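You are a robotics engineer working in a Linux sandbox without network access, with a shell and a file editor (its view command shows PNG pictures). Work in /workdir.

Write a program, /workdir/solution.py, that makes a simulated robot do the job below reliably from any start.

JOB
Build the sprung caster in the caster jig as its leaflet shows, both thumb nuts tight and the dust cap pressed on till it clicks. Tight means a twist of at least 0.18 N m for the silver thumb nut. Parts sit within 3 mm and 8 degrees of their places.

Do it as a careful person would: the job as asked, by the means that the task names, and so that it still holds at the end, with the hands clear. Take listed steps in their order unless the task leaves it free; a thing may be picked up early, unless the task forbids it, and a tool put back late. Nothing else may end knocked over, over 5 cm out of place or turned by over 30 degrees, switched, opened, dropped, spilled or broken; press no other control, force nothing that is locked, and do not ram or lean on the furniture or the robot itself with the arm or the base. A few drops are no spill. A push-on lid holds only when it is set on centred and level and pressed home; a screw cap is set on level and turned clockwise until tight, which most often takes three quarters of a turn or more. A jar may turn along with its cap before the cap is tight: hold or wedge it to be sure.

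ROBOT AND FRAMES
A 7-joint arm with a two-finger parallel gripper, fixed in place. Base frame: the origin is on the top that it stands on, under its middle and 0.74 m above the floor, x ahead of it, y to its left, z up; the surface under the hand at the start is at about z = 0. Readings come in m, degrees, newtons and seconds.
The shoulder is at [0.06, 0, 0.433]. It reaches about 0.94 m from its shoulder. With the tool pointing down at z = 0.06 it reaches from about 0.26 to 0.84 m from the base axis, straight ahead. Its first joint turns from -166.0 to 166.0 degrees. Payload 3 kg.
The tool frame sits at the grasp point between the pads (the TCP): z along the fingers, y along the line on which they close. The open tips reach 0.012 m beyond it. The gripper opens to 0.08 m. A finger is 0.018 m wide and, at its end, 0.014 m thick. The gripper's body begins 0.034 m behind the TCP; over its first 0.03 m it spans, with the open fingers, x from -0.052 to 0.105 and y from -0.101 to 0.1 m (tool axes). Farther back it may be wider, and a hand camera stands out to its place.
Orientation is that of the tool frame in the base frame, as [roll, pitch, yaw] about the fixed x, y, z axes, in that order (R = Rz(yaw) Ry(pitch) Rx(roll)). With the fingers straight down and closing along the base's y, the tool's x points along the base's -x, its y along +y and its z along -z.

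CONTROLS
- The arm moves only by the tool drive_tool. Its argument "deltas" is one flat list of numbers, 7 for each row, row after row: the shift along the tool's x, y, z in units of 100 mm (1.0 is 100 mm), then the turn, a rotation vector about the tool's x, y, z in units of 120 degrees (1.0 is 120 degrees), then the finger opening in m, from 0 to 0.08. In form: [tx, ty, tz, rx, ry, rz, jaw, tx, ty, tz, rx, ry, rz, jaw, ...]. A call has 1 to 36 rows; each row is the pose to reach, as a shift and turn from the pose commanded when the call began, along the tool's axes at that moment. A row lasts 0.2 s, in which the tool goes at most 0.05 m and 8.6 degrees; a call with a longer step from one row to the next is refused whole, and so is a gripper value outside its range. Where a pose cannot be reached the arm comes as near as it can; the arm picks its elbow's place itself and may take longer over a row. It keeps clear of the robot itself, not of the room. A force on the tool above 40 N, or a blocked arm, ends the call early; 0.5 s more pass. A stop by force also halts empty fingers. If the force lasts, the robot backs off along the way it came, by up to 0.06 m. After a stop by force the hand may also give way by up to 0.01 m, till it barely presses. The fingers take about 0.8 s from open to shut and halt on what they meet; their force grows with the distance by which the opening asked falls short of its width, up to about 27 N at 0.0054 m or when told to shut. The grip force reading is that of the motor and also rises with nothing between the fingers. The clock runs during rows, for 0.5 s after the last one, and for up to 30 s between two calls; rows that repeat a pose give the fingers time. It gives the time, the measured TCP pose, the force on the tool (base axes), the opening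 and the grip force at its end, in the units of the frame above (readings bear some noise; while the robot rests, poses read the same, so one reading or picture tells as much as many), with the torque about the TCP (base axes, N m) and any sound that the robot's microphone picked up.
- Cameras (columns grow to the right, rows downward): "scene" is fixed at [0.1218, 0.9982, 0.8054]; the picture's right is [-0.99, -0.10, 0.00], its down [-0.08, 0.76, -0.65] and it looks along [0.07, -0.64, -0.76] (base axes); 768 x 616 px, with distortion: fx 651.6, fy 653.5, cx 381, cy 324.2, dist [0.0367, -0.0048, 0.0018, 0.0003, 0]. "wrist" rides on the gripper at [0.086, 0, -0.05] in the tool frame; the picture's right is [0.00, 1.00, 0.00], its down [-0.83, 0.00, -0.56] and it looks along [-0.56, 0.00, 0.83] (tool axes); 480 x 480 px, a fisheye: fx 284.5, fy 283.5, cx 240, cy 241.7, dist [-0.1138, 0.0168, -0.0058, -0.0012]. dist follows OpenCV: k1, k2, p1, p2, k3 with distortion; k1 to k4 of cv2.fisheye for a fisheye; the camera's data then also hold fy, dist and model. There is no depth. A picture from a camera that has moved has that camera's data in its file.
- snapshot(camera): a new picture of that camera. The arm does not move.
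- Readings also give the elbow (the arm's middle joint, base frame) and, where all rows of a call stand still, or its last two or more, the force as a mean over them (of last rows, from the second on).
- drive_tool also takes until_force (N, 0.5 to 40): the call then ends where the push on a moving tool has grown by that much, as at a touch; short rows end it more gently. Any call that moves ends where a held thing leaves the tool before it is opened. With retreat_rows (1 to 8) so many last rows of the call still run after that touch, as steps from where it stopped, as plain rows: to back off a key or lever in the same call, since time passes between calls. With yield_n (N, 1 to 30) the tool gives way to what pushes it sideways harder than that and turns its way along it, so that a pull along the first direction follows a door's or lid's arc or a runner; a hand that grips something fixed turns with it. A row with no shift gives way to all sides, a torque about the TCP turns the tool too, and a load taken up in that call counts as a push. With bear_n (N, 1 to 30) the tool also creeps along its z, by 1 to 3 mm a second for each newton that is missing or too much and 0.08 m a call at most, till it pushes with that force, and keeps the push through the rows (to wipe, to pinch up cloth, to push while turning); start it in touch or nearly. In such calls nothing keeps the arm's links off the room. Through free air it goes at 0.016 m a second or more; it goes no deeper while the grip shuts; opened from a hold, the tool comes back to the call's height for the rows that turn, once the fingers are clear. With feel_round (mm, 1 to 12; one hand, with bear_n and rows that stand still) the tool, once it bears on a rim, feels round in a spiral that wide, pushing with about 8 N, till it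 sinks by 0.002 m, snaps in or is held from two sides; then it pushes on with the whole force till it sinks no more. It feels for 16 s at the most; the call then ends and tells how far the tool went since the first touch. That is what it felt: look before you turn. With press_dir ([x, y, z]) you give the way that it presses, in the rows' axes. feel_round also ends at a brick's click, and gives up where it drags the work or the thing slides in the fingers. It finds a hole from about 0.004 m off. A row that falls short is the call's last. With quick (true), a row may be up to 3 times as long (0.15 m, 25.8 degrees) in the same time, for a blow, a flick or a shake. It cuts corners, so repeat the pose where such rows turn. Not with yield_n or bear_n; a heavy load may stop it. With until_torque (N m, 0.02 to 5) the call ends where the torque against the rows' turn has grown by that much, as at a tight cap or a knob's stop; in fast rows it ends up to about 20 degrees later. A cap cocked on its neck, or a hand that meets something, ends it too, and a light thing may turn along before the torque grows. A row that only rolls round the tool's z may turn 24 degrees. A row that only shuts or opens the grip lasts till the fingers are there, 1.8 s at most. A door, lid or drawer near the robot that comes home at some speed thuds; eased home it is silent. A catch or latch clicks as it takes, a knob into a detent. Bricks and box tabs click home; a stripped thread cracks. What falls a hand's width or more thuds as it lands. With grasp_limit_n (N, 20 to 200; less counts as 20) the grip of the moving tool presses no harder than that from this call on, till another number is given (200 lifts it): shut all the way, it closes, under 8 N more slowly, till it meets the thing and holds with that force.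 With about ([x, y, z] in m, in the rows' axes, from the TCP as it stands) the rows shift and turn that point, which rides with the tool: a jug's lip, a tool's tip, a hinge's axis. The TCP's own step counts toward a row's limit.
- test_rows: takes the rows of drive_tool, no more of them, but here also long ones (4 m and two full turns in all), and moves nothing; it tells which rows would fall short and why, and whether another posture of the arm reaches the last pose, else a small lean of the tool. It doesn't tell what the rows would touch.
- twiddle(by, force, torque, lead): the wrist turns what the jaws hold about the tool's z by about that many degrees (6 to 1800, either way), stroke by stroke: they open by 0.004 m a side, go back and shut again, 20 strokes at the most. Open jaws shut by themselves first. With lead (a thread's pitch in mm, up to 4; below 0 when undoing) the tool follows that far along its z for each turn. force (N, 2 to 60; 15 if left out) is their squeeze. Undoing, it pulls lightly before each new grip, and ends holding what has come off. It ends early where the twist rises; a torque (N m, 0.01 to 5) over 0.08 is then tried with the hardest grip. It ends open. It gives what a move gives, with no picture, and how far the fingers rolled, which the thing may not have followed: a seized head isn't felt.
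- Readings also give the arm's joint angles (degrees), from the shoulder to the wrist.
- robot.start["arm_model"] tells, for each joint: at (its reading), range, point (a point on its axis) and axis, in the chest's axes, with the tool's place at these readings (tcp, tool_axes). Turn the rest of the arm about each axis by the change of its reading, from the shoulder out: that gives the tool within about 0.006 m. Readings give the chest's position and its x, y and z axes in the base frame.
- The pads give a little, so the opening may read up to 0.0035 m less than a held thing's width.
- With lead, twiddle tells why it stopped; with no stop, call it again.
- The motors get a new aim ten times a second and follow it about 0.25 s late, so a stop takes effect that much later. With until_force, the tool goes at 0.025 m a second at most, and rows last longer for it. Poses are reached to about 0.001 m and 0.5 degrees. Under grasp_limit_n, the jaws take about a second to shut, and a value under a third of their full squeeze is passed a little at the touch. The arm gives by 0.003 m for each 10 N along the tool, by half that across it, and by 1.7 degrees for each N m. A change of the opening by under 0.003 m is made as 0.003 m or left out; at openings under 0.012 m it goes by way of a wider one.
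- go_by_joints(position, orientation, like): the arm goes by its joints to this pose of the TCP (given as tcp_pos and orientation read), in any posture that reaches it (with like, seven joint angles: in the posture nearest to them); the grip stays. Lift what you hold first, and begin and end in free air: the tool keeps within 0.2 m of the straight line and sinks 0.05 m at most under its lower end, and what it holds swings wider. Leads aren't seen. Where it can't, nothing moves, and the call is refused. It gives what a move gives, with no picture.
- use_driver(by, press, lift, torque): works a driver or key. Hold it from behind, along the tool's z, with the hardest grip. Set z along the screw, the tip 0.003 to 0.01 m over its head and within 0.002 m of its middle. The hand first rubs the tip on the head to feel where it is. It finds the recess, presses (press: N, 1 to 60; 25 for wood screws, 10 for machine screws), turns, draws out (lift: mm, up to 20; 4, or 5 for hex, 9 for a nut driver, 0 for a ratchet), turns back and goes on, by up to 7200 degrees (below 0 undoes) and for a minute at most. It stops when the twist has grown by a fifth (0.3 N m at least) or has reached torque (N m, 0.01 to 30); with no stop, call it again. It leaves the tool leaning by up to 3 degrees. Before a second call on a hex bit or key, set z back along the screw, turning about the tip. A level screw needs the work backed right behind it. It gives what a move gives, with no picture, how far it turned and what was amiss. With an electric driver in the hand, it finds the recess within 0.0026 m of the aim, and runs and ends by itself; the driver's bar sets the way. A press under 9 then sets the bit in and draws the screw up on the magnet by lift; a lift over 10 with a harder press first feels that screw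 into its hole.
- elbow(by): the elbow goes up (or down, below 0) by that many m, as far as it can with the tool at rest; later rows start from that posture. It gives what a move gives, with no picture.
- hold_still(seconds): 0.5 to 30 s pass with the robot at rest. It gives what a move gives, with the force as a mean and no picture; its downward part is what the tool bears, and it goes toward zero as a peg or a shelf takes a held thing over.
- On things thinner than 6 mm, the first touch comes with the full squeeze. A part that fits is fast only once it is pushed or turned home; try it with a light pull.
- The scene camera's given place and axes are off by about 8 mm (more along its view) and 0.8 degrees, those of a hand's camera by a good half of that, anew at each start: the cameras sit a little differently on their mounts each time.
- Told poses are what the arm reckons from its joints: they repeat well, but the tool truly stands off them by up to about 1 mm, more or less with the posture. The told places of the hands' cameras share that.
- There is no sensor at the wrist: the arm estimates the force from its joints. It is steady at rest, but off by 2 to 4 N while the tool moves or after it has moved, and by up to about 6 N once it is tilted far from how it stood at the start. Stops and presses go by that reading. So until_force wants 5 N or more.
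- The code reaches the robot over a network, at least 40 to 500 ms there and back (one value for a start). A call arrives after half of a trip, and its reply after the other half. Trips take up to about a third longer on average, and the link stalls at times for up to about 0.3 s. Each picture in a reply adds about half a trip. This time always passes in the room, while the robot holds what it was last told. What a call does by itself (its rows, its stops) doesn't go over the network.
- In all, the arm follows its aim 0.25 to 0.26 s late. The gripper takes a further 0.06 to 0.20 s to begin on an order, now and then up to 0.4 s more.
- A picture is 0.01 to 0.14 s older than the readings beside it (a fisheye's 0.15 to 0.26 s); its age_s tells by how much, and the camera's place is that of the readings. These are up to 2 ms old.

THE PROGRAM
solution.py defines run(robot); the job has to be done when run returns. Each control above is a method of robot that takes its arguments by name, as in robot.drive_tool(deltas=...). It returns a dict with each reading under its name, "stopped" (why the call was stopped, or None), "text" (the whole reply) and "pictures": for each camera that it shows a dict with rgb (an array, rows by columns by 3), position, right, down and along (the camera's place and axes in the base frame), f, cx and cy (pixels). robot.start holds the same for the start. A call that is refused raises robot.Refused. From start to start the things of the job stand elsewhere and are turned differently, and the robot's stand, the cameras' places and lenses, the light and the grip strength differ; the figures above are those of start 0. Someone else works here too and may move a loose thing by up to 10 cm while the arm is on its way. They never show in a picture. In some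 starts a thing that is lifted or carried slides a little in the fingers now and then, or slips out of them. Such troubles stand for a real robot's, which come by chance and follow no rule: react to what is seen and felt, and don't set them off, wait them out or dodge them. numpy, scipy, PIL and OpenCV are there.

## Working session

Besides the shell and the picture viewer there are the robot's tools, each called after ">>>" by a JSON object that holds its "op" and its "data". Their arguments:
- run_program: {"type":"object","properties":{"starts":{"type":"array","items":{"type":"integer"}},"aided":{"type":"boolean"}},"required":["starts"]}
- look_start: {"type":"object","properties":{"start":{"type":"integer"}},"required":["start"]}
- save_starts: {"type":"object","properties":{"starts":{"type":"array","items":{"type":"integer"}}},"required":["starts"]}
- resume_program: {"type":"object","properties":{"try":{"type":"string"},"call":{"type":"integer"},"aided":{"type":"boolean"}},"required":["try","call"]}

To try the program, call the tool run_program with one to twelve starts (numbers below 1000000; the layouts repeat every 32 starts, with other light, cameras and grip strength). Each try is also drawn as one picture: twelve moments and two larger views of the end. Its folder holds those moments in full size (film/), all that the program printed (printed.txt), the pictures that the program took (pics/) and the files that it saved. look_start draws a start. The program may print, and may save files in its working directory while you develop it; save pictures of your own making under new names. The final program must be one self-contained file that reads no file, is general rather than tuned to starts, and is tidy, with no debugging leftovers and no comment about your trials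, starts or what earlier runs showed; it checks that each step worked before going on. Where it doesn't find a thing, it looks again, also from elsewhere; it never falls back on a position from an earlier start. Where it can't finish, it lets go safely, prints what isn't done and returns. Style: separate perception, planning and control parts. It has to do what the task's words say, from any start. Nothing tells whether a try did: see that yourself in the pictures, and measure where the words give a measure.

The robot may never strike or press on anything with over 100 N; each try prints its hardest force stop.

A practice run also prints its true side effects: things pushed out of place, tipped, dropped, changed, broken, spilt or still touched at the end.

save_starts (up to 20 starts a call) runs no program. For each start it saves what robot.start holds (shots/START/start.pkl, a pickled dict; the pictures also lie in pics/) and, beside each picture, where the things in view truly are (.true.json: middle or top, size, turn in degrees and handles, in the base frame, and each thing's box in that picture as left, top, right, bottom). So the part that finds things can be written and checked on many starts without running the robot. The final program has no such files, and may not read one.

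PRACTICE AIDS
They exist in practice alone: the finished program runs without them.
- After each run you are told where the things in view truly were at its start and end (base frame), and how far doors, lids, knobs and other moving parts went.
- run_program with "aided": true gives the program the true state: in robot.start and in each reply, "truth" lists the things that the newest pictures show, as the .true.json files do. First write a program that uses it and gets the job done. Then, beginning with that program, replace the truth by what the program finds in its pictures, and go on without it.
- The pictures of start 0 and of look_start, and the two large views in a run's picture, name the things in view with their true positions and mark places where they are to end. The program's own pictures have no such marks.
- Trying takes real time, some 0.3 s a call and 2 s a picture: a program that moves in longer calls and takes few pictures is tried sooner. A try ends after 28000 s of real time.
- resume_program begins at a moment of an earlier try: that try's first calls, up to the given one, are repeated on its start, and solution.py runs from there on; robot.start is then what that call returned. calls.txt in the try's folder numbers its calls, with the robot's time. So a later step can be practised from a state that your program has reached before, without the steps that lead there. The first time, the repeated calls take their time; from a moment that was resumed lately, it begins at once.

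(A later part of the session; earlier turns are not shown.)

```bash
cd /workdir; cat src/20_view.py src/25_hand_view.py src/30_plan_view.py
```

```text
# =============================================================================
# Perception: pictures and the fitting of shapes to their edges
# =============================================================================

class View:
    """One picture with its lens and the pose of its camera."""

    def __init__(self, picture, correction=np.eye(4)):
        u, _, vt = np.linalg.svd(np.column_stack([picture["right"], picture["down"], picture["along"]]))
        self.told = pose(picture["position"], u @ vt)
        self.pose = self.told @ correction
        self.focal = np.array([picture["f"], picture.get("fy", picture["f"])], float)
        self.centre = np.array([picture["cx"], picture["cy"]], float)
        self.dist = np.array(picture.get("dist", np.zeros(5)), float)
        self.fisheye = picture.get("model") == "fisheye"
        self.rgb = np.asarray(picture["rgb"])
        self.usable = np.zeros(self.rgb.shape[:2], np.uint8)
        self.usable[3:-3, 3:-3] = 1
        self.blockers = []
        self._slopes = self._edge_maps = None

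    @property
    def eye(self):
        return self.pose[:3, 3]

    def pixel_of(self, q):
        """Pixels of points given in the camera's frame."""
        if self.fisheye:
            radius = np.hypot(q[..., 0], q[..., 1]) + 1e-12
            angle = np.minimum(np.arctan2(radius, q[..., 2]), 1.35)
            bent = angle * np.polyval([*self.dist[3::-1], 1], angle ** 2)
            return q[..., :2] * (bent / radius)[..., None] * self.focal + self.centre
        depth = np.maximum(q[..., 2], 1e-3)
        x, y = np.clip(q[..., 0] / depth, -1.5, 1.5), np.clip(q[..., 1] / depth, -1.5, 1.5)
        k1, k2, p1, p2, k3 = self.dist
        r2 = x * x + y * y
        radial = 1 + r2 * (k1 + r2 * (k2 + r2 * k3))
        flat = [x * radial + 2 * p1 * x * y + p2 * (r2 + 2 * x * x), y * radial + p1 * (r2 + 2 * y * y) + 2 * p2 * x * y]
        return np.stack(flat, -1) * self.focal + self.centre

    def project(self, points):
        return self.pixel_of(apply(inverse(self.pose), points))

    def ray(self, pixels):
        flat = (np.asarray(pixels, float) - self.centre) / self.focal
        if self.fisheye:
            bent = np.hypot(flat[..., 0], flat[..., 1]) + 1e-12
            angle = bent
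            for _ in range(12):
                angle = np.minimum(bent / np.polyval([*self.dist[3::-1], 1], angle ** 2), 1.35)
            q = np.concatenate([flat * (np.sin(angle) / bent)[..., None], np.cos(angle)[..., None]], -1)
        else:
            flat = cv2.undistortPoints(flat.reshape(-1, 1, 2), np.eye(3), self.dist).reshape(flat.shape)
            q = unit(np.concatenate([flat, np.ones_like(flat[..., :1])], -1))
        return q @ self.pose[:3, :3].T

    def at_height(self, pixels, z):
        ray = self.ray(pixels)
        return self.eye + ray * ((z - self.eye[2]) / np.minimum(ray[..., 2], -1e-3))[..., None]

    def shows(self, pixels):
        return sample(self.usable, pixels, cv2.INTER_NEAREST) > 0

    def sees(self, points):
        """Which points lie in the picture with none of the blockers in front of them."""
        seen = self.shows(self.project(points))
        for shape, where in self.blockers:
            seen[seen] = ~shape.hides(apply(inverse(where), points[seen]), apply(inverse(where), self.eye))
        return seen

    def silhouette(self, shape, where, first_body=0):
        mask = np.zeros_like(self.usable)
        for _, corners in shape.bodies[first_body:]:
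            pixels = np.round(self.project(apply(where, corners)) * 16).astype(np.int32)
            cv2.fillConvexPoly(mask, cv2.convexHull(pixels), 1, shift=4)
        return mask

    def slopes(self):
        """Colour gradients, along the columns and along the rows."""
        if self._slopes is None:
            toned = np.sqrt(self.rgb.astype(np.float32) / max(float(np.percentile(self.rgb, 90)), 40.0) + 0.02)
            red, green, blue = cv2.split(toned)
            channels = [cv2.GaussianBlur((red + green + blue) / 3, (0, 0), 0.6),
                        cv2.GaussianBlur(red - blue, (0, 0), 0.8) * 0.8,
                        cv2.GaussianBlur(green - (red + blue) / 2, (0, 0), 0.8) * 0.8]
            colour = cv2.merge(channels)
            self._slopes = cv2.Scharr(colour, -1, 1, 0) / 32, cv2.Scharr(colour, -1, 0, 1) / 32
        return self._slopes

    def edge_maps(self):
        """For eight directions, how near each pixel is to a clear edge that faces that way."""
        if self._edge_maps is None:
            across, down = self.slopes()
            strength = np.array([np.linalg.norm(across * np.cos(a) + down * np.sin(a), axis=2) for a in np.arange(8) * np.pi / 8])
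            aligned = (strength / (strength.max(0) + 1e-6)) ** 4 * np.clip((strength - 0.008) / 0.04, 0, 1)
            self._edge_maps = np.array([cv2.GaussianBlur(cv2.dilate(m, np.ones((2, 2))), (0, 0), 1.0) for m in aligned])
        return self._edge_maps


def sample(image, pixels, mode=cv2.INTER_LINEAR):
    """The image's values at an array of (column, row) places; zero outside."""
    pixels = np.asarray(pixels, np.float32)
    count = pixels.size // 2
    padded = np.zeros((count // 1024 + 1, 1024, 2), np.float32)
    padded.reshape(-1, 2)[:count] = pixels.reshape(-1, 2)
    values = cv2.remap(image, padded, None, mode)
    return values.reshape(-1, *image.shape[2:])[:count].reshape(*pixels.shape[:-1], *image.shape[2:])


def edges_in_view(shape, view, in_camera):
    """The shape's edge pieces that the picture should show: index, pixel, normal and weight."""
    index, weight = shape.visible(inverse(in_camera)[:3, 3])
    points = apply(in_camera, shape.points[index])
    half = shape.spans[index] @ in_camera[:3, :3].T / 2
    pixel = view.pixel_of(points)
    along = view.pixel_of(points + half) - view.pixel_of(points - half)
    keep = view.sees(apply(view.pose, points))
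    weight = weight * np.minimum(np.linalg.norm(along, axis=1), 6.0) / 3.0
    return index[keep], pixel[keep], unit(along[keep, ::-1] * [1, -1]), weight[keep]


def edge_strength(view, pixel, normal):
    """How sharply the colour changes along the normal at these pixels."""
    across, down = view.slopes()
    slope = sample(across, pixel) * normal[..., :1] + sample(down, pixel) * normal[..., 1:]
    return np.linalg.norm(slope, axis=-1)


def nearest_edges(view, pixel, normal, reach):
    """For each pixel the offset along its normal to the likeliest edge, and how clear that edge is."""
    step = 0.5
    offsets = np.arange(-reach - step, reach + 1.5 * step, step)
    line = pixel[:, None] + offsets[:, None] * normal[:, None]
    side = normal[:, None, ::-1] * [1, -1]
    strength = sum(edge_strength(view, line + k * side, normal[:, None]) for k in (-1, 0, 1)) / 3
    left, middle, right = strength[:, :-2], strength[:, 1:-1], strength[:, 2:]
    merit = np.sqrt(middle) * np.exp(-0.7 * (offsets[1:-1] / reach) ** 2) * (middle >= left) * (middle > right)
    best = np.arange(len(pixel)), merit.argmax(1)
    bend = np.minimum(left[best] - 2 * middle[best] + right[best], -1e-9)
    offset = offsets[1:-1][best[1]] + step * np.clip((left[best] - right[best]) / (2 * bend), -1, 1)
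    return offset, np.clip((middle[best] - 0.008) / 0.025, 0, 1) * (merit[best] > 0)


def solve_edges(shape, views, in_camera, spread, reaches):
    """Find the parameters for which in_camera(parameters, view) lays the shape on the pictures' edges.

    The spread tells how far each parameter may stray from zero. Returns the parameters and
    the share of the expected edges that the pictures bear out.
    """
    spread = np.asarray(spread, float)
    values, support = np.zeros(len(spread)), 0.0
    for reach in reaches:
        rows, offsets, weights, expected = [], [], [], 1e-9
        for view in views:
            index, pixel, normal, weight = edges_in_view(shape, view, in_camera(values, view))
            if len(index) == 0:
                continue
            offset, clarity = nearest_edges(view, pixel, normal, reach)
            nudged = view.pixel_of(np.array([apply(in_camera(values + 1e-5 * e, view), shape.points[index])
                                             for e in np.eye(len(values))]))
            rows.append(((nudged - pixel) * normal).sum(2).T / 1e-5)
            offsets.append(offset)
            weights.append(weight * clarity)
            expected += weight.sum()
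        if not rows:
            break
        rows, offsets, weights = np.vstack(rows), np.concatenate(offsets), np.concatenate(weights)
        change, scale = np.zeros(len(values)), max(0.25 * reach, 0.45)
        for _ in range(5):
            trust = weights / (1 + ((offsets - rows @ change) / scale) ** 2)
            change = np.linalg.solve(rows.T @ (rows * trust[:, None]) + np.diag(spread ** -2.0),
                                     rows.T @ (trust * offsets) - values / spread ** 2)
        values = values + change
        support = float(weights @ np.exp(-0.5 * ((offsets - rows @ change) / 0.7) ** 2) / expected)
    return values, support


def fit(shape, views, guess, spread, reaches=(6, 4, 3, 2, 2), axes=np.eye(4), slack=0.0):
    """Refine a pose. The spread is x, y, z in mm, then turns about x, y, z in degrees, all in the given axes.

    With slack, the shape may look that many mm larger or smaller in each picture without seeming nearer or farther.
    """
    pivot = pose(apply(guess, shape.middle), axes[:3, :3])
    from_pivot = inverse(pivot) @ guess
    depth_index = {view: 6 + k for k, view in enumerate(views) if slack}

    def in_camera(values, view):
        deeper = (pivot[:3, 3] - view.eye) * (values[depth_index[view]] if slack else 0.0)
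        return inverse(view.pose) @ pose(deeper) @ pivot @ nudge(values) @ from_pivot

    spread = [*(np.array(spread[:3]) * MM), *np.radians(spread[3:])] + [slack * MM / shape.radius] * len(depth_index)
    values, support = solve_edges(shape, views, in_camera, np.maximum(spread, 1e-6), reaches)
    return pivot @ nudge(values) @ from_pivot, support


def hand_view(picture, tool, opening, correction):
    """A picture of the hand's camera, with the lens's black rim and the gripper marked as not the bench."""
    view = View(picture, correction)
    rows, columns = np.indices(view.usable.shape)
    pixels = np.stack([columns, rows], -1)[::4, ::4]
    sight = view.ray(pixels)
    in_tool = sight @ tool[:3, :3]
    eye = apply(inverse(tool), view.eye)
    on_body = (eye[2] + 0.032) * -in_tool[..., 0] + (eye[0] - 0.023) * in_tool[..., 2] < 0
    lit = sight @ view.pose[:3, 2] > np.cos(np.radians(57))
    view.usable &= cv2.resize((lit & ~on_body).astype(np.uint8), view.usable.shape[::-1], interpolation=cv2.INTER_NEAREST)
    view.blockers.append((block_shape(finger_blocks(opening - 0.001)), tool))
    view.tool = tool
    return view


def calibrate(views, guess):
    """How the hand's camera truly sits on its mount, and the jig's exact pose, from several views of the jig."""
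    def jig_at(values):
        return shift(*(guess[:3, 3] * [1, 1, 0] + values[6:9])) @ turn("z", heading(guess[:3, 0]) + np.degrees(values[9]))

    def in_camera(values, view):
        return inverse(view.told @ nudge(values[:6])) @ jig_at(values)

    spread = np.array([0.006] * 3 + [0.015] * 3 + [0.03, 0.03, 0.00015, 0.05])
    marks = np.vstack([corners[:1] for _, corners in SHAPES["jig"].bodies])
    sightings = [view.project(apply(find_jig(view, guess, 0.04, 10)[0], marks)) for view in views]

    def misses(values):
        pixels = [view.pixel_of(apply(in_camera(values, view), marks)) for view in views]
        return np.append(np.subtract(pixels, sightings), values / spread)

    rough = least_squares(misses, np.zeros(10), x_scale=spread, loss="soft_l1").x
    fine, support = solve_edges(SHAPES["jig"], views, lambda v, view: in_camera(rough + v, view), spread, (5, 4, 3, 2, 2, 2))
    return nudge((rough + fine)[:6]), jig_at(rough + fine), support


# =============================================================================
# Perception: the bench from above, and the jig on it
# =============================================================================

class Chart:
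    """A square grid laid on the bench, for pictures redrawn as if from straight above."""

    def __init__(self, centre, half_size, cell):
        self.cell = cell
        self.corner = np.asarray(centre)[:2] - half_size
        steps = np.arange(int(round(2 * half_size / cell)) + 1) * cell
        self.places = np.stack(np.meshgrid(steps, steps), -1) + self.corner

    def points(self, z):
        return np.dstack([self.places, np.broadcast_to(z, self.places.shape[:2])])

    def draw(self, view, z):
        """The view redrawn for things at height z, and where it shows the bench."""
        pixels = view.project(self.points(z))
        return sample(view.rgb, pixels).astype(np.float32), view.shows(pixels)

    def merge(self, views, images, z):
        """The mean of one image for each view; a view counts the more, the steeper it looks down."""
        points, total, count = self.points(z), 0.0, 0.05
        for view, image in zip(views, images):
            weight = view.sees(points) * np.clip(unit(view.eye - points)[..., 2] - 0.55, 0, 1)
            total, count = total + weight * sample(image.astype(np.float32), view.project(points)), count + weight
        return (total / count).astype(np.float32)

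    def place(self, index):
        return self.corner + np.asarray(index, float) * self.cell


def jig_template(facing, lean, cell):
    """How bright the jig looks from above, when things that stand on it seem to lean that far per unit of height."""
    half = int(0.1 / cell)
    image, mask = np.zeros((2, 2 * half + 1, 2 * half + 1), np.float32)

    def paint(target, points, value):
        points = apply(turn("z", facing), points)
        flat = points[:, :2] + lean * (points[:, 2:] - JIG_TOP * MM)
        cv2.fillConvexPoly(target, cv2.convexHull(np.round((flat / cell + half) * 16).astype(np.int32)), value, shift=4)

    plate, *fittings = (corners for _, corners in SHAPES["jig"].bodies)
    paint(mask, plate[plate[:, 2] > 0], 1.0)
    for corners in fittings:
        paint(image, corners, 1.0)
    return cv2.GaussianBlur(image, (0, 0), 1.0), mask


def find_jig(view, guess, half_size, swing):
    """The jig's pose in one picture and the support for it, sought that far and that many degrees from a guess."""
    chart = Chart(guess[:3, 3], half_size + 0.1, 0.003)
    rgb, shown = chart.draw(view, JIG_TOP * MM)
    grey = cv2.GaussianBlur(rgb.min(2), (0, 0), 0.8)
    detail = np.log(grey + 15) - np.log(cv2.medianBlur(grey.astype(np.uint8), 15) + 15.0).astype(np.float32)
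    detail = np.clip(detail, 0, 0.9) * cv2.erode(shown.astype(np.uint8), np.ones((9, 9)))
    sight = guess[:3, 3] - view.eye
    candidates = []
    for facing in heading(guess[:3, 0]) + np.arange(-swing, swing + 1, 5):
        image, mask = jig_template(facing, sight[:2] / -sight[2], chart.cell)
        pattern = (image - (image * mask).sum() / mask.sum()) * mask
        energy = cv2.matchTemplate(detail ** 2, mask, cv2.TM_CCORR)
        match = cv2.matchTemplate(detail, pattern, cv2.TM_CCORR) / np.sqrt(energy + 3) / np.linalg.norm(pattern)
        _, score, _, spot = cv2.minMaxLoc(match)
        candidates.append((score, facing, *chart.place(np.array(spot) + len(image) // 2)))
    fits = [fit(SHAPES["jig"], [view], shift(x, y) @ turn("z", facing), (10, 10, 6, 1, 1, 5))
            for _, facing, x, y in sorted(candidates, reverse=True)[:4]]
    return max(fits, key=lambda found: found[1])
```

```bash
cd /workdir; cat src/40_bench.py src/42_finding.py
```

```text
# =============================================================================
# What is known about the bench
# =============================================================================

class Thing:
    """A thing on the bench. It is "steady" when it is known to rest squarely, on the floor or in its holder."""

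    def __init__(self, kind, where, steady=True, holder=None):
        self.kind, self.pose, self.steady, self.holder = kind, where, steady, holder
        self.shape = SHAPES[kind]
        self.seat = None
        self.failed_grips = []

    @property
    def middle(self):
        return apply(self.pose, self.shape.middle)


class Bench:
    """The jig, the furniture round it and the things found so far."""

    def __init__(self, jig):
        self.jig = jig
        self.things = []
        self.colour = None
        self.empty_holders = set()
        self.last_seen = {}
        self.hauled_from = {}

    def loose(self, kind):
        return [t for t in self.things if t.kind == kind and t.seat is None]

    def fitted(self):
        return [t for t in self.things if t.seat is not None]

    def open_seats(self):
        return [seat for seat in SEATS if all(t.seat is not seat for t in self.things)]

    def missing(self, kind):
        """How many parts of this kind are still needed but not known to lie anywhere."""
        return sum(seat.kind == kind for seat in self.open_seats()) - len(self.loose(kind))

    def lose(self, thing, point):
        """Strike a part off the record, to be looked for round that point."""
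        self.things.remove(thing)
        self.empty_holders.add(thing.holder)
        self.last_seen[thing.kind] = point

    def move_board(self, board, motion):
        for thing in self.riders(board) + [board]:
            thing.pose = motion @ thing.pose

    def pose_of(self, name):
        """The pose of the jig or of the part in the named seat; while that seat is empty, the pose that it will have."""
        if name == "jig":
            return self.jig
        seat = next(seat for seat in SEATS if seat.name == name)
        return next((t.pose for t in self.things if t.seat is seat), self.home(seat)[0])

    def home(self, seat):
        """The pose of a part in this seat, and the direction from which it comes in."""
        host = self.pose_of(seat.host)
        return host @ seat.place, host[:3, :3] @ seat.way

    def boards(self):
        return [t for t in self.things if t.kind in KIT]

    def riders(self, board):
        """The parts that lie on this board."""
        size = board.shape.points.max(0)[:2]
        parts = [t for t in self.things if t.seat is None and t.kind not in (*KIT, "leaflet")]
        return [t for t in parts if (np.abs(apply(inverse(board.pose), t.middle)[:2]) < size).all()]

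    def board_under(self, thing):
        return next((board for board in self.boards() if thing in self.riders(board)), None)

    def parts_near(self, point, reach):
        """The parts within reach of the point that lie about outside the boards' holders, the nearest first."""
        parts = [t for t in self.things if t.seat is None and t.holder is None and t.kind not in (*KIT, "leaflet")]
        return sorted((t for t in parts if distance(t.middle, point) < reach), key=lambda t: distance(t.middle, point))

    def foreseen(self, seat):
        """The bench as it will be when it is this seat's turn."""
        future = Bench(self.jig)
        used_up = {s.kind for s in SEATS} - {s.kind for s in SEATS[SEATS.index(seat):]}
        future.things = [t for t in self.things if t.seat is not None or t.kind not in used_up]
        for earlier in SEATS[len(self.fitted()):SEATS.index(seat)]:
            part = Thing(earlier.kind, future.home(earlier)[0])
            part.seat = earlier
            future.things.append(part)
        return future

    def leaflet_poses(self):
        """Where the leaflet stands or, while it hasn't been seen, the foremost places where it might."""
        guesses = [self.jig @ shift(x, 0.3) @ turn("z", a) for x in (-0.03, 0.12) for a in (-12, 12)]
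        return [t.pose for t in self.loose("leaflet")] or guesses

    def floor(self, places):
        """The height of the bench, a board or the jig under these places."""
        places = np.asarray(places, float)
        height = np.zeros(places.shape[:-1])
        for shape, where in [(b.shape, b.pose) for b in self.boards()] + [(SHAPES["jig"], self.jig)]:
            size = shape.bodies[0][1].max(0)
            local = (places[..., :2] - where[:2, 3]) @ where[:2, :2]
            height = np.where((np.abs(local) <= size[:2]).all(-1), size[2], height)
        return height

    def within(self, area, points):
        x, y, _ = np.moveaxis(apply(inverse(self.jig), points), -1, 0)
        return (area[0] < x) & (x < area[1]) & (area[2] < y) & (y < area[3])

    def spots(self, area, spacing=0.025):
        """Points on the floor all over an area of the jig's frame (x0, x1, y0, y1), but for those under furniture."""
        x0, x1, y0, y1 = area
        grid = np.stack(np.meshgrid(np.arange(x0, x1, spacing), np.arange(max(y0, BENCH_FRONT), y1, spacing), [0]), -1)
        points = apply(self.jig, grid.reshape(-1, 3))
        points[:, 2] = self.floor(points) + 0.005
        for shape, where in self.blockers():
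            local = apply(inverse(where), points)
            points = points[~shape.hides(local, 100 * UP, -0.005)]
        return points

    def area_round(self, point, half_size):
        x, y, _ = apply(inverse(self.jig), point)
        return x - half_size, x + half_size, y - half_size, y + half_size

    def focus(self, view, point):
        """The view, for use on what lies at this point: from now on the things round that count as blockers."""
        near = [(t.shape, t.pose) for t in self.things if t.kind != "leaflet"] + [(SHAPES["jig"], self.jig)]
        near = [(shape, where) for shape, where in near if distance(apply(where, shape.middle), point) < shape.radius + 0.1]
        view.blockers += [(shape, where) for shape, where in near if not shape.contains(apply(inverse(where), point))]
        return view

    def scenery(self):
        """The shape and pose of all that is known, and whether parts may lie on top of it."""
        things = [(t.shape, t.pose, t.kind in KIT) for t in self.things]
        return things + [(SHAPES["jig"], self.jig, True), (FIXTURE_SHAPE, self.jig, False), (STAND_SHAPE, np.eye(4), False)]

    def solids(self, without=()):
        """The shape and pose of all that may be touched, and by how much it may be larger than it is thought to be."""
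        solids = [(t.shape, t.pose, 0.0) for t in self.things if t.kind != "leaflet" and t not in without]
        solids += [(SHAPES["leaflet"], where, 0.01) for where in self.leaflet_poses()]
        return solids + [(SHAPES["jig"], self.jig, 0.0), (FIXTURE_SHAPE, self.jig, 0.002), (WALL_SHAPE, self.jig, 0.004),
                         (STAND_SHAPE, np.eye(4), 0.004)]

    def blockers(self):
        """Large things that may stand in the way of a look."""
        leaflets = [(t.shape, t.pose) for t in self.loose("leaflet")]
        return [(FIXTURE_SHAPE, self.jig), (STAND_SHAPE, np.eye(4))] + leaflets


FIXTURE_SHAPE, WALL_SHAPE, STAND_SHAPE = block_shape(FIXTURES), block_shape(WALLS), block_shape(STAND)


class Relief:
    """A map of how high things stand on the bench, each widened by "side" and raised by "up"; what hangs above the ceiling is left out."""

    CORNER, CELLS = np.array([-750, -800, 0]) * MM, np.array([1400, 1350])

    def __init__(self, jig, solids, side=0.0, up=0.0, ceiling=np.inf):
        self.from_base = pose(-self.CORNER) @ inverse(jig)
        self.height = np.full(self.CELLS, up, np.float32)
        for shape, where, doubt in solids:
            for window, lowest, top in self._stamps(shape, (self.from_base @ where).tobytes(), side + doubt, up + doubt):
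                if lowest < ceiling:
                    np.maximum(self.height[window], top, out=self.height[window])

    @staticmethod
    @lru_cache(200)
    def _stamps(shape, packed_pose, side, up):
        """For each of the shape's bodies: the cells under it, how low it reaches and its height over those cells."""
        stamps = []
        for planes, corners in Shape().add(shape, np.frombuffer(packed_pose).reshape(4, 4)).bodies:
            limits = np.array([corners[:, :2].min(0) - side, corners[:, :2].max(0) + side + MM]) / MM
            window = tuple(slice(*ends) for ends in np.clip(limits.astype(int), 0, Relief.CELLS).T)
            x, y = ((ticks + 0.5) * MM for ticks in np.ogrid[window])
            top, bottom = np.full((x.size, y.size), np.inf), -np.inf
            for a, b, c, offset in planes:
                level = offset + np.hypot(side * np.hypot(a, b), up * c) - a * x - b * y
                if c > -1e-4:
                    top = np.minimum(top, level / max(c, 1e-4))
                else:
                    bottom = np.maximum(bottom, level / c)
            stamps.append((window, corners[:, 2].min(), np.where(top >= bottom, top, 0).astype(np.float32)))
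        return stamps

    def _height_at(self, x, y):
        column, row = (np.clip((v / MM).astype(np.int32), 0, count - 1) for v, count in zip((x, y), self.CELLS))
        return self.height.take(column * self.CELLS[1] + row)

    def under(self, points):
        """The height under each point."""
        x, y, _ = np.moveaxis(apply(self.from_base, points), -1, 0)
        return self._height_at(x, y)

    def headroom(self, poses, points):
        """For each pose of a body that is given by points, how far it could sink before it touched something."""
        maps = (self.from_base @ np.reshape(poses, (-1, 4, 4)))[:, :3].astype(np.float32)
        points = np.vstack([points.T, np.ones(len(points))]).astype(np.float32)
        room = np.empty(len(maps))
        for first in range(0, len(maps), 50):
            x, y, z = np.moveaxis(maps[first:first + 50] @ points, 1, 0)
            room[first:first + 50] = (z - self._height_at(x, y)).min(1)
        return room


# =============================================================================
# Perception: finding the boards, the leaflet and the parts
# =============================================================================

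# A hue is (log red / green, log blue / green), reckoned from that of the bare bench.
HUES = {"bench": (0, 0), "grey": (0.14, -0.11), "wood": (0.29, -0.37), "red": (0.65, -0.15),
        "yellow": (0.33, -0.75), "green": (-0.35, -0.4)}
COLOUR_OF = {"studded leg": "red", "plain leg": "red", "wheel": "yellow", "spacer": "yellow", "bumper": "green"}
WORK_AREA = (-0.46, 0.46, -0.25, 0.28)


def bench_colour(bench, views):
    points = bench.spots(WORK_AREA)
    return np.median(np.vstack([sample(view.rgb, view.project(points[view.sees(points)])) for view in views]), 0)


@lru_cache(16)
def tones(bench, view):
    """For each pixel two numbers for the hue and one for the brightness, and the index of the nearest of the hues."""
    log = np.log((cv2.GaussianBlur(view.rgb.astype(np.float32), (0, 0), 1.0) + 6) / (bench.colour + 6)).astype(np.float32)
    tone = np.dstack([log[..., 0] - log[..., 1], log[..., 2] - log[..., 1], log.mean(2)])
    return tone, np.argmin([((tone[..., :2] - hue) ** 2).sum(2) for hue in HUES.values()], 0)


def coloured(bench, view, colour):
    return tones(bench, view)[1] == list(HUES).index(colour)


def find_rectangle(bench, views, masks, height, size, area, sides=(1, 1, 1, 1)):
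    """The pose of a rectangle that the masks fill, and that they do not overstep at its chosen sides."""
    chart = Chart(bench.jig[:3, 3], 0.65, 0.005)
    image, allowed = chart.merge(views, [mask - 0.5 for mask in masks], height), bench.within(area, chart.points(0))
    window, half, found = Chart((0, 0), np.hypot(*size) / 2 + 0.02, chart.cell), np.array(size) / 2, []
    for facing in heading(bench.jig[:3, 0]) + np.arange(-90, 90, 3):
        x, y, _ = np.moveaxis(apply(turn("z", -facing), window.points(0)), -1, 0)
        beyond = np.array([-x - half[0], x - half[0], -y - half[1], y - half[1]])
        inside, rim = beyond.max(0) < 0, (beyond.max(0) < 0.02) & (np.array(sides)[beyond.argmax(0)] > 0)
        template = inside / inside.sum() - (rim & ~inside) / (rim & ~inside).sum()
        _, score, _, spot = cv2.minMaxLoc(cv2.filter2D(image, -1, template), allowed.astype(np.uint8))
        found.append((score, shift(*chart.place(spot)) @ turn("z", facing)))
    return max(found, key=lambda f: f[0])[1]


def find_leaflet(bench, views):
    """The leaflet's pose, from its lower edge."""
    pale = [tones(bench, view)[0][..., 2] > 0.12 for view in views]
    pale = [mask & coloured(bench, view, "grey") for mask, view in zip(pale, views)]
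    strip = find_rectangle(bench, views, pale, 0.002, (0.42, 0.03), (-0.15, 0.25, 0.15, 0.36), (1, 1, 1, 0))
    return fit(SHAPES["leaflet"], views, strip @ shift(y=0.0965 - 0.015), (15, 10, 0, 0, 0, 3), (12, 8, 6, 4, 3))


def find_board(bench, views, kind):
    """A kitting board's pose and the support for it."""
    loaded = Shape().add(SHAPES[kind], np.eye(4))
    for k, (part, place) in enumerate(KIT[kind]):
        if (kind, k) not in bench.empty_holders:
            loaded.add(SHAPES[part], place)
    wood = [coloured(bench, view, "wood") for view in views]
    for other in bench.boards():
        if other.kind != kind:
            wood = [mask > view.silhouette(other.shape, other.pose) for mask, view in zip(wood, views)]
    rough = find_rectangle(bench, views, wood, 0.01, np.ptp(SHAPES[kind].points, axis=0)[:2], (-0.42, 0.42, -0.25, 0.25))
    rough, _ = fit(SHAPES[kind], views, rough, (8, 8, 0, 0, 0, 3), (8, 6, 4))
    return max((fit(loaded, views, rough @ turn("z", a), (3, 3, 0, 0, 0, 1), (3, 2)) for a in (0, 180)), key=lambda f: f[1])


@lru_cache(None)
def resting_ups(kind):
    """The directions, in its own axes, that can point up while a part that is not round lies on a flat floor."""
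    normals, heights = hull_faces(kind)
    ups = []
    for up in (settled(kind, -normal) for normal in normals[np.argsort(heights)]):
        if all(angle_between(up, other) > 30 for other in ups):
            ups.append(up)
    return ups


@lru_cache(None)
def attitudes(kind):
    """Turns that cover the ways in which the part may lie, also propped on the edge of something."""
    if kind in ROUND:
        rings = [(0, 1), (25, 6), (48, 10), (70, 12), (90, 16), (110, 12), (132, 10), (155, 6), (180, 1)]
        rings = rings[:5] if kind in END_FOR_END else rings
        return [turn("z", 360 * k / count) @ turn("y", tilt) for tilt, count in rings for k in range(count)]
    return [turn("z", facing) @ turn_onto(up, UP) for up in resting_ups(kind) for facing in range(0, 360, 10)]


def set_on_floor(bench, shape, attitude, place):
    """The pose with this attitude and its middle over the place, with its lowest point on the floor there."""
    lowest = ((shape.points - shape.middle) @ attitude[2, :3]).min()
    return pose((*place[:2], bench.floor(place[:2]) - lowest), attitude[:3, :3]) @ pose(-shape.middle)


def signs_of(bench, view, kind):
    """Where the picture has this kind's colour or, if it has none to speak of, edges; known things are left out."""
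    known = np.zeros_like(view.usable)
    for shape, where, is_floor in bench.scenery():
        known |= view.silhouette(shape, where, first_body=is_floor)
        if is_floor:
            index, pixel, _, _ = edges_in_view(shape, view, inverse(view.pose) @ where)
            ends = view.project(apply(where, shape.points[index, None] + shape.spans[index, None] * [[-0.5], [0.5]]))
            cv2.polylines(known, ends.round().astype(np.int32), False, 1)
    signs = coloured(bench, view, COLOUR_OF[kind]) if kind in COLOUR_OF else np.clip(view.edge_maps().max(0) - 0.15, 0, 1)
    return signs * (cv2.dilate(known | (view.usable == 0), np.ones((7, 7))) == 0)


def likely_places(bench, views, kind, area):
    """Points at which a part of this kind may lie, the likeliest first."""
    x0, x1, y0, y1 = area
    chart = Chart(apply(bench.jig, [(x0 + x1) / 2, (y0 + y1) / 2, 0]), np.hypot(x1 - x0, y1 - y0) / 2, 0.004)
    heights = bench.floor(chart.places) + 0.01
    size = min(SHAPES[kind].radius, 0.03) / chart.cell
    merged = chart.merge(views, [signs_of(bench, view, kind) for view in views], heights)
    merged = cv2.GaussianBlur(merged * bench.within(area, chart.points(0)), (0, 0), size / 2)
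    peaks = (merged == ndimage.maximum_filter(merged, int(2 * size) + 1)) & (merged > 0.08)
    return chart.points(heights)[peaks][np.argsort(-merged[peaks])]


def best_shift(shape, view, where, reach):
    """Slide the shape's outline over the picture. Returns the score and the pose, at the same height, of the best match."""
    _, pixel, normal, weight = edges_in_view(shape, view, inverse(view.pose) @ where)
    if len(pixel) < 8:
        return 0.0, where
    maps, thin = view.edge_maps(), slice(None, None, len(pixel) // 120 + 1)
    direction = np.round(np.arctan2(normal[thin, 1], normal[thin, 0]) / (np.pi / 8)).astype(int) % 8
    steps = np.arange(-reach, reach + 1, 1 + reach // 9)
    column, row = (np.clip(np.round(pixel[thin, k, None]).astype(int) + steps, 0, maps.shape[2 - k] - 1) for k in (0, 1))
    score = np.tensordot(weight[thin], maps[direction[:, None, None], row[:, :, None], column[:, None, :]], 1) / weight[thin].sum()
    down, across = np.unravel_index(score.argmax(), score.shape)
    middle = apply(where, shape.middle)
    matched = view.at_height(view.project(middle) + (steps[across], steps[down]), middle[2])
    return float(score.max()), moved(where, matched - middle)


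def colour_share(bench, views, kind, where):
    """How much of the part's silhouette has the part's colour."""
    masks = [view.silhouette(SHAPES[kind], where) & view.usable for view in views]
    colours = [COLOUR_OF[kind]] if kind in COLOUR_OF else ["grey", "bench"]
    hits = [(coloured(bench, view, colour) & mask).sum() for view, mask in zip(views, masks) for colour in colours]
    return sum(hits) / (sum(mask.sum() for mask in masks) + 1)


def lying_flat(bench, kind, where):
    """The nearest pose in which the part rests squarely on the floor, or None if it is far from any."""
    shape, up = SHAPES[kind], where[2, :3]
    rest = settled(kind, up)
    if kind in ROUND:
        rest = apply(turn(np.cross(UP, up) + 1e-9, angle_between(rest, UP)), UP)
    flat = set_on_floor(bench, shape, where @ turn_onto(rest, up), apply(where, shape.middle))
    close = angle_between(up, rest) < 15 and distance(apply(flat, shape.middle), apply(where, shape.middle)) < 0.005
    return flat if close else None


class Sighting:
    """A pose in which the pictures show a part, how well they bear it out, and whether it rests squarely."""

    def __init__(self, bench, views, kind, guess):
        shape = SHAPES[kind]
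        self.pose, self.support = fit(shape, views, guess, (6, 6, 4, 10, 10, 10), (6, 5, 4, 3, 2, 2), slack=0.2)
        flat = lying_flat(bench, kind, self.pose)
        self.flat = False
        if flat is not None:
            flat, support = fit(shape, views, flat, (4, 4, 0, 0, 0, 8), (4, 3, 2, 2), slack=0.2)
            may_be_propped = np.ptp(bench.floor(apply(flat, shape.points))) > 0
            if support > self.support - (0.04 if may_be_propped else 0.12):
                self.pose, self.support, self.flat = flat, support, True
        self.middle = apply(self.pose, shape.middle)
        self.merit = (self.support + 0.08 * self.flat) * min(1.0, colour_share(bench, views, kind, self.pose) / 0.4)


def shows_well(view, point):
    return view.sees(point[None])[0] and angle_between(view.eye - point, UP) < 50


def match_attitudes(bench, view, kind, place):
    """The poses about that place whose outlines suit one picture best."""
    shape = SHAPES[kind]
    reach = int(np.clip(0.7 * shape.radius * view.focal[0] / distance(view.eye, place), 5, 30))
    matches = [best_shift(shape, view, set_on_floor(bench, shape, attitude, place), reach) for attitude in attitudes(kind)]
    matches = sorted(matches, key=lambda match: -match[0])[:3]
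    if kind not in ROUND:
        tilts = [turn((np.cos(a), np.sin(a), 0), 7 * k) for k in (1, 2, 3) for a in np.arange(6 * k) * np.pi / 3 / k]
        middle = apply(matches[0][1], shape.middle)
        tilted = [best_shift(shape, view, turned_about(middle, tilt, matches[0][1]), reach // 2) for tilt in tilts]
        matches = matches[:2] + sorted(tilted, key=lambda match: -match[0])[:2]
    return [where for score, where in matches if score > 0.15]


def examine(bench, views, kind, place):
    """The best sighting of a part of this kind about that place, or None."""
    views = sorted((view for view in views if shows_well(view, place)), key=lambda view: distance(view.eye, place))[:3]
    guesses = [where for view in views[:2] for where in match_attitudes(bench, view, kind, place)]
    return max((Sighting(bench, views, kind, where) for where in guesses), key=lambda s: s.merit, default=None)


def sightings(bench, views, kind, area):
    """Sightings of parts of this kind that are not on record, the most convincing first."""
    places = likely_places(bench, views, kind, area)[:bench.missing(kind) + 4]
    found = [s for s in (examine(bench, views, kind, place) for place in places) if s is not None and s.merit > 0.35]
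    found.sort(key=lambda s: -s.merit)
    return [s for k, s in enumerate(found) if all(distance(s.middle, other.middle) > SHAPES[kind].radius for other in found[:k])]


def take_stock(bench, views):
    """Renew the record of all that is not yet fitted, from pictures of the whole bench."""
    bench.colour = bench_colour(bench, views)
    bench.things = bench.fitted()
    leaflet, support = find_leaflet(bench, views)
    if support > 0.25:
        bench.things.append(Thing("leaflet", leaflet))
        for view in views:
            view.blockers.append((SHAPES["leaflet"], leaflet))
    for kind, holders in KIT.items():
        board, support = find_board(bench, views, kind)
        if support > 0.35:
            parts = [Thing(part, board @ place, holder=(kind, k)) for k, (part, place) in enumerate(holders)]
            bench.things += [Thing(kind, board)] + [part for part in parts if part.holder not in bench.empty_holders]
    for kind in sorted({seat.kind for seat in SEATS}, key=lambda kind: -SHAPES[kind].radius):
        if bench.missing(kind) > 0:
            found = [s for s in sightings(bench, views, kind, WORK_AREA) if s.merit > 0.5]
            bench.things += [Thing(kind, s.pose, steady=False) for s in found[:bench.missing(kind)]]
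```

```bash
cd /workdir; cat src/44_tracking.py src/45_seats.py src/70_arm.py src/75_rig.py src/80_scout.py
```

```text
# =============================================================================
# Perception: following parts whose pose is roughly known
# =============================================================================

def support_for(shape, view, where):
    """How well one picture bears out the shape in just this pose."""
    return fit(shape, [view], where, (0.5,) * 6, (2,), slack=0.2)[1]


def track(thing, views, reach=0):
    """Refine a loose part's pose, which may be that many pixels out. Tells whether the newest picture allows it to be there."""
    shape, view = thing.shape, views[-1]
    if edges_in_view(shape, view, inverse(view.pose) @ thing.pose)[3].sum() < 12:
        return not reach
    spread = (5, 5, 0.7, 0.5, 0.5, 4) if thing.steady else (4, 4, 2, 3, 3, 4)
    guesses = [(thing.pose, (3, 2, 2)), (best_shift(shape, view, thing.pose, reach or 6)[1], (5, 4, 3, 2, 2))]
    found = [fit(shape, views, guess, spread, reaches, slack=0.3)[0] for guess, reaches in guesses]
    supports = [support_for(shape, view, where) for where in found]
    if max(supports) < 0.4:
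        return False
    thing.pose = found[int(supports[1] > supports[0] + 0.03)]
    return True


def combined(things):
    """Several things as one shape, in the frame of the first."""
    whole = Shape()
    for thing in things:
        whole.add(thing.shape, inverse(things[0].pose) @ thing.pose)
    return whole


def track_board(bench, view, board):
    """Renew the pose of a board and of what lies on it. Tells whether the picture bears it out."""
    loaded = combined([board] + bench.riders(board))
    guesses = [(board.pose, (3, 2, 2)), (best_shift(loaded, view, board.pose, 16)[1], (8, 6, 4, 3, 2, 2))]
    where, support = max((fit(loaded, [view], guess, (5, 5, 0, 0, 0, 3), reaches) for guess, reaches in guesses), key=lambda f: f[1])
    if support > 0.4:
        bench.move_board(board, where @ inverse(board.pose))
    return support > 0.4


def track_assembly(bench, views):
    """What has been built has some play in the jig: renew its pose. Returns the support for it."""
    parts = sorted(bench.fitted(), key=lambda thing: SEATS.index(thing.seat))
    base = parts[0].pose
    where, support = fit(combined(parts), views, base, (2, 2, 0.1, 0.1, 0.1, 2), slack=0.3)
    for thing in parts:
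        thing.pose = where @ inverse(base) @ thing.pose
    return support


def track_in_hand(shape, view, in_hand, spread):
    """A held part's pose in the tool's frame, and the support for it."""
    where, support = fit(shape, [view], view.tool @ in_hand, spread, (5, 4, 3, 2, 2), view.tool, 0.3)
    return inverse(view.tool) @ where, support


def slid_in_hand(shape, view, in_hand):
    """The likeliest pose in the tool's frame of a part that may have slid or tipped between the pads, and the support for it."""
    guesses = [shift(x, 0, z) @ turn("y", tip) @ in_hand
               for x in (0, -0.003, 0.003) for z in (0, 0.003, 0.006, 0.01) for tip in (0, -8, 8)]
    guesses.sort(key=lambda guess: -best_shift(shape, view, view.tool @ guess, 2)[0])
    return max((track_in_hand(shape, view, guess, (1.5, 0.3, 2, 0.3, 5, 0.3)) for guess in guesses[:5]), key=lambda f: f[1])


def gap_in_seat(bench, views, seat):
    """How far a part stands out of this seat, its pose, and the support for that."""
    home, way = bench.home(seat)
    axes, found = frame((0, 0, 0), way), []
    for gap in np.arange(0, seat.lead + 0.003, 0.003):
        where, support = fit(SHAPES[seat.kind], views, pose(way * gap) @ home, (0.4, 0.4, 1.5, 0.3, 0.3, 2), (3, 2, 2), axes, 0.2)
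        found.append((support + 0.05 * (gap == 0), where))
    support, where = max(found, key=lambda f: f[0])
    return float((where - home)[:3, 3] @ way), where, support


# =============================================================================
# The leaflet: which part goes where, in which order
# =============================================================================

class Seat:
    """A part's place on the thing that takes it.

    The part comes in against the direction "way" (in the host's axes), first meets its stud "lead" mm
    before it is home, and may be let go up to "drop" mm short, to slide down by itself. A push of
    "force" newtons brings it to "bottom" mm from home, while the host may give by "play" mm.
    """

    def __init__(self, name, kind, host, place, lead, drop=0.0, way=UP, bottom=0.0, play=2.0, force=8.0):
        self.name, self.kind, self.host, self.way = name, kind, host, np.array(way, float)
        self.place = pose(np.array(place) * MM) @ (np.eye(4) if self.way[2] else ALONG_X)
        self.lead, self.drop, self.bottom, self.play, self.force = lead * MM, drop * MM, bottom * MM, play * MM, force


SEATS = [
    Seat("studded leg", "studded leg", "jig", (-31.0, -1.4, JIG_TOP), 9),
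    Seat("lower spacer", "spacer", "studded leg", (*AXLE, 10), 57, 40),
    Seat("lower bearing", "bearing", "studded leg", (*AXLE, 17.5), 49, 35),
    Seat("crush tube", "tube", "studded leg", (*AXLE, 26), 42, 25),
    Seat("wheel", "wheel", "studded leg", (*AXLE, 26), 52),
    Seat("upper bearing", "bearing", "studded leg", (*AXLE, 34.5), 32, 10),
    Seat("upper spacer", "spacer", "studded leg", (*AXLE, 42), 25, 12),
    Seat("crown", "crown", "studded leg", (*PIVOT, 6), 57),
    Seat("bumper", "bumper", "studded leg", (*PIN, 25.3), 45.5, 15),
    Seat("plain leg", "plain leg", "studded leg", (*AXLE, 46), 17),
    Seat("axle nut", "nut", "studded leg", (*AXLE, 60), 11, bottom=7),
    Seat("pivot nut", "nut", "studded leg", (*PIVOT, 60), 11, bottom=7),
    Seat("barrel", "barrel", "crown", (61, 0, STEM_HEIGHT), 46, way=(1, 0, 0), play=4, force=14),
    Seat("dust cap", "cap", "crown", (88, 0, STEM_HEIGHT), 10, way=(1, 0, 0), bottom=3, play=3),
]


# =============================================================================
# Control: moving the arm and the gripper
# =============================================================================

class Setback(Exception):
    """A step didn't work, but may be tried again."""


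class Arm:
    """The robot's controls in terms of poses in the base frame."""

    MAX_ROWS = 36

    def __init__(self, robot):
        self.robot = robot
        self.kinematics = Kinematics(robot.start)
        self.clicked = False
        self._note(robot.start)
        self.aim = self.tool
        self.jaw = float(np.clip(self.width, 0, 0.08))

    def _note(self, reading):
        self.reading = reading
        self.tool = measured_pose(reading)
        self.width = reading["gripper_width"]
        self.force = np.array(reading["wrist_force"])
        self.twisting = float(self.tool[:3, 2] @ reading["moment"])
        self.joints = np.radians(reading["joint angles"])
        self.clicked |= any(sound in str(reading.get("heard")) for sound in ("snap", "click"))
        return reading

    def act(self, control, **arguments):
        """Call a control that moves the arm by itself."""
        reading = self._note(getattr(self.robot, control)(**arguments))
        self.aim = self.tool
        return reading

    def picture(self, camera):
        return self.robot.snapshot(camera=camera)["pictures"][camera]

    def _deltas(self, path):
        deltas, turned = [], np.zeros(3)
        for step in (inverse(self.aim) @ p for p in path):
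            short_way = rotation_vector(step)
            turned = min((short_way, short_way - 360 * unit(short_way)), key=lambda way: distance(way, turned))
            deltas += [*(step[:3, 3] * 10), *(turned / 120), self.jaw]
        return [float(value) for value in deltas]

    def drive(self, path, **options):
        """Go through these poses, one a row. Returns why the arm stopped early, or None."""
        for first in range(0, len(path), self.MAX_ROWS):
            rows = path[first:first + self.MAX_ROWS]
            reading = self._note(self.robot.drive_tool(deltas=self._deltas(rows), **options))
            gap = inverse(rows[-1]) @ self.tool
            astray = np.linalg.norm(gap[:3, 3]) > 0.012 or np.linalg.norm(rotation_vector(gap)) > 4
            if reading["stopped"] or astray or "bear_n" in options:
                self.aim = self.tool
                return reading["stopped"] or ("fell short" if astray and "bear_n" not in options else None)
            self.aim = rows[-1]
        return None

    def can_drive(self, path):
        """Ask the robot whether it would get through these poses."""
        picked = np.unique(np.linspace(0, len(path) - 1, min(len(path), 30)).round().astype(int))
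        try:
            reply = self.robot.test_rows(deltas=self._deltas([path[k] for k in picked]))
        except self.robot.Refused:
            return True
        return "would fall short" not in reply["text"]

    def change_posture(self, joints):
        """Take up these joint angles, which leave the tool where it is."""
        try:
            self.act("go_by_joints", position=list(self.reading["tcp_pos"]), orientation=list(self.reading["orientation"]),
                     like=np.degrees(joints).tolist())
        except self.robot.Refused:
            self.act("elbow", by=0.3)

    def move(self, target, speed=0.15, rest=0, **options):
        return self.drive(line(self.aim, target, speed) + [target] * rest, **options)

    def grip(self, opening, **options):
        """Set the fingers' opening and wait for them."""
        self.jaw = float(np.clip(opening, 0, 0.08))
        self.drive([self.aim] * 3, **options)
        return self.width


class Rig:
    """The arm with its cameras, moving about the bench without touching anything."""

    def __init__(self, robot):
        self.arm = Arm(robot)
        self.router = Router(self.arm.kinematics)
        self.correction = np.eye(4)
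        self.bench = None
        self.held, self.in_hand = None, None

    @property
    def opening(self):
        return max(self.arm.jaw, self.arm.width)

    def obstacles(self):
        return Obstacles(self.bench, (self.held,))

    def headroom(self, tools):
        return self.obstacles().headroom(tools, self.opening, WIDE, self.load())

    def load(self):
        return None if self.held is None else apply(self.in_hand, self.held.shape.points)

    def snap(self):
        """A picture from where the hand is."""
        view = hand_view(self.arm.picture("wrist"), self.arm.tool, self.arm.width, self.correction)
        if self.bench is not None:
            view.blockers += self.bench.blockers()
        return view

    def _straighten(self, may_rise):
        """Bring the elbow and the wrist back to their plain posture if they have wandered. Tells whether it did."""
        arm, kinematics = self.arm, self.arm.kinematics
        for rise in (0, 0.04, 0.08, 0.14) if may_rise else (0,):
            plain = kinematics.solve(moved(arm.aim, rise * UP))[0]
            if not (np.abs(plain - arm.joints)[[2, 4]] > np.radians([15, 30] if may_rise else [25, 50])).any():
                continue
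            swaying = kinematics.chain(np.linspace(arm.joints, kinematics.solve(arm.aim)[0] if rise else plain, 9))[0]
            if np.isfinite(swaying).all() and self.headroom(moved(swaying, rise * UP)).min() > 0.01:
                if rise:
                    arm.move(moved(arm.aim, rise * UP), rest=1)
                arm.change_posture(plain)
                return True
        return False

    def travel(self, goal, onward=()):
        """Go to the goal, if there is a clear way from which the arm could also go onward. Tells whether it went."""
        arm = self.arm
        if self.held is None:
            self._straighten(may_rise=False)
        for last_try in (False, True):
            paths = list(islice(self.router.routes(self.obstacles(), arm.aim, goal, self.opening, self.load()), 3))
            for path in paths:
                if arm.can_drive(path + list(onward)):
                    stop = arm.drive(path + [goal])
                    if stop:
                        raise Setback(f"the arm stopped on its way: {stop}")
                    return True
            if last_try or not paths or not self._straighten(may_rise=True):
                return False

    def look(self, point, facing=None, range_=0.17, slant=10.0):
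        """A picture of the point from the best place that the hand can get to."""
        facing = heading(-self.arm.aim[:3, 0]) if facing is None else facing
        for tool in self.router.viewpoints(self.obstacles(), point, facing, range_, slant, self.opening)[:10]:
            if self.travel(tool):
                return self.snap()
        raise Setback("there is no place to look from")

    def sweep(self, points, range_):
        """Pictures, one after the other, that between them show nearly all of these points."""
        enough = 0.01 * len(points)
        while len(points) > enough:
            lookouts = self.router.lookouts(self.obstacles(), self.arm.aim, points, range_, self.opening)
            seen = next((seen for tool, seen in lookouts[:10] if seen.sum() > enough / 2 and self.travel(tool)), None)
            if seen is None:
                return
            points = points[~seen]
            yield self.snap()

    def calibrate(self):
        """Look at the jig from several sides, to learn its pose and how the hand's camera sits. Tells whether that worked."""
        top = apply(self.bench.jig, [0, 0, JIG_TOP * MM])
        bearing = self.arm.kinematics.bearing(top)
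        views = []
        for twist, pitch, slant, range_ in ((0, 0, 20, 0.2), (-70, -15, 40, 0.19), (-70, 25, 0, 0.17), (0, 25, 10, 0.16),
                                            (20, -15, 45, 0.2), (80, 20, 5, 0.17), (120, 0, 25, 0.18)):
            tool = looking_at(top, bearing + twist, pitch, slant, range_)
            if self.headroom(tool)[0] > 0 and self.travel(tool):
                views.append(self.snap())
        if len(views) < 4:
            return False
        correction, jig, support = calibrate(views, self.bench.jig)
        if support > 0.5:
            self.correction, self.bench.jig = correction, jig
        return support > 0.5


# =============================================================================
# Control: looking for things
# =============================================================================

class Scout:
    """Finds things with the cameras and keeps the record of the bench up to date."""

    WHOLE_BENCH = (-0.46, 0.6, BENCH_FRONT, 0.3)

    def __init__(self, rig):
        self.rig = rig

    def _spot_jig(self):
        """The jig's pose from the better of the two cameras' pictures, or None."""
        found = []
        for view in (View(self.rig.arm.picture("scene")), self.rig.snap()):
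            where, support = find_jig(view, pose(view.at_height(view.centre, 0)), 0.35, 180)
            top = view.at_height(view.project(apply(where, UP * JIG_TOP * MM)), JIG_TOP * MM)
            found.append((support, shift(*top[:2]) @ turn("z", heading(where[:3, 0]))))
        support, where = max(found, key=lambda f: f[0])
        return where if support > 0.4 else None

    def find_jig(self):
        """Find and measure the jig; if it doesn't show, draw the hand back and look other ways."""
        rig, arm = self.rig, self.rig.arm
        bearing = arm.kinematics.bearing(arm.tool[:3, 3])
        aloft = arm.kinematics.shoulder * [1, 1, 0] + apply(turn("z", bearing), [0.33, 0, 0.38])
        for twist in (None, 0, 70, -70, 130):
            if twist is not None:
                arm.move(pose(arm.aim[:3, 3] * [1, 1, 0] + aloft * UP, arm.aim[:3, :3]))
                arm.move(hand_pose(aloft, bearing + twist), rest=2)
            jig = self._spot_jig()
            if jig is not None:
                rig.bench = Bench(jig)
                if rig.calibrate():
                    return
        raise Setback("the jig can't be found")

    def survey(self):
        bench = self.rig.bench
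        views = list(self.rig.sweep(bench.spots(WORK_AREA), 0.33))
        if views:
            take_stock(bench, views)

    def inspect(self, thing):
        """Close pictures that bear the part out, with its pose renewed from them, or None."""
        rig, bench = self.rig, self.rig.bench
        view, board = rig.look(thing.middle), bench.board_under(thing)
        if board is not None:
            track_board(bench, view, board)
        middle = thing.middle
        views = [bench.focus(view, middle)]
        if thing.steady and track(thing, views, 16):
            return views
        facing = heading(-rig.arm.aim[:3, 0]) + (-80 if rig.arm.kinematics.twist(rig.arm.aim) > 30 else 80)
        views.append(bench.focus(rig.look(middle, facing, 0.15, 35), middle))
        found = [Sighting(bench, views, thing.kind, thing.pose), examine(bench, views, thing.kind, middle)]
        sighting = max(filter(None, found), key=lambda s: s.merit)
        if sighting.merit < 0.5:
            return None
        thing.pose, thing.steady = sighting.pose, sighting.flat
        return views

    def inspect_board(self, board):
        if not track_board(self.rig.bench, self.rig.look(board.middle, range_=0.22), board):
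            self.survey()

    def search(self, kind):
        """Look for the missing parts of this kind: round the place where one was last seen, then farther afield."""
        bench = self.rig.bench
        nearby = [(bench.area_round(bench.last_seen[kind], 0.15), 0.22)] if kind in bench.last_seen else []
        for area, range_ in nearby + [(WORK_AREA, 0.25), (self.WHOLE_BENCH, 0.33)]:
            views = list(self.rig.sweep(bench.spots(area), range_))
            for sighting in sightings(bench, views, kind, area) if views else []:
                thing = Thing(kind, sighting.pose, steady=False)
                if self.inspect(thing):
                    bench.things.append(thing)
                if bench.missing(kind) <= 0:
                    return

    def locate(self, kind):
        """A loose part of this kind, freshly seen from close by, and the pictures of it."""
        bench = self.rig.bench
        for attempt in range(4):
            if bench.missing(kind) > 0:
                self.search(kind)
            if not bench.loose(kind):
                break
            thing = min(bench.loose(kind), key=lambda t: distance(t.middle, bench.jig[:3, 3]))
            views = self.inspect(thing)
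            if views:
                return thing, views
            if attempt == 0:
                self.survey()
            else:
                bench.lose(thing, thing.middle)
        raise Setback(f"no {kind} can be found")

    def check(self, thing, seat):
        """How far the part that was just let go stands out of its seat, and the pictures that show it."""
        rig, bench = self.rig, self.rig.bench
        middle = apply(bench.home(seat)[0], thing.shape.middle)
        thing.pose, views = bench.home(seat)[0], []
        for attempt in range(3):
            view = rig.look(middle, heading(-rig.arm.aim[:3, 0]) + 90, 0.15, 35) if attempt else rig.snap()
            views.append(bench.focus(view, middle))
            gap, where, support = gap_in_seat(bench, views, seat)
            if support > 0.45 and (gap < 0.002 or attempt):
                thing.pose, thing.steady = where, gap < 0.002
                return gap, views
        bench.lose(thing, middle)
        raise Setback(f"the {seat.name} doesn't show in its seat")
```

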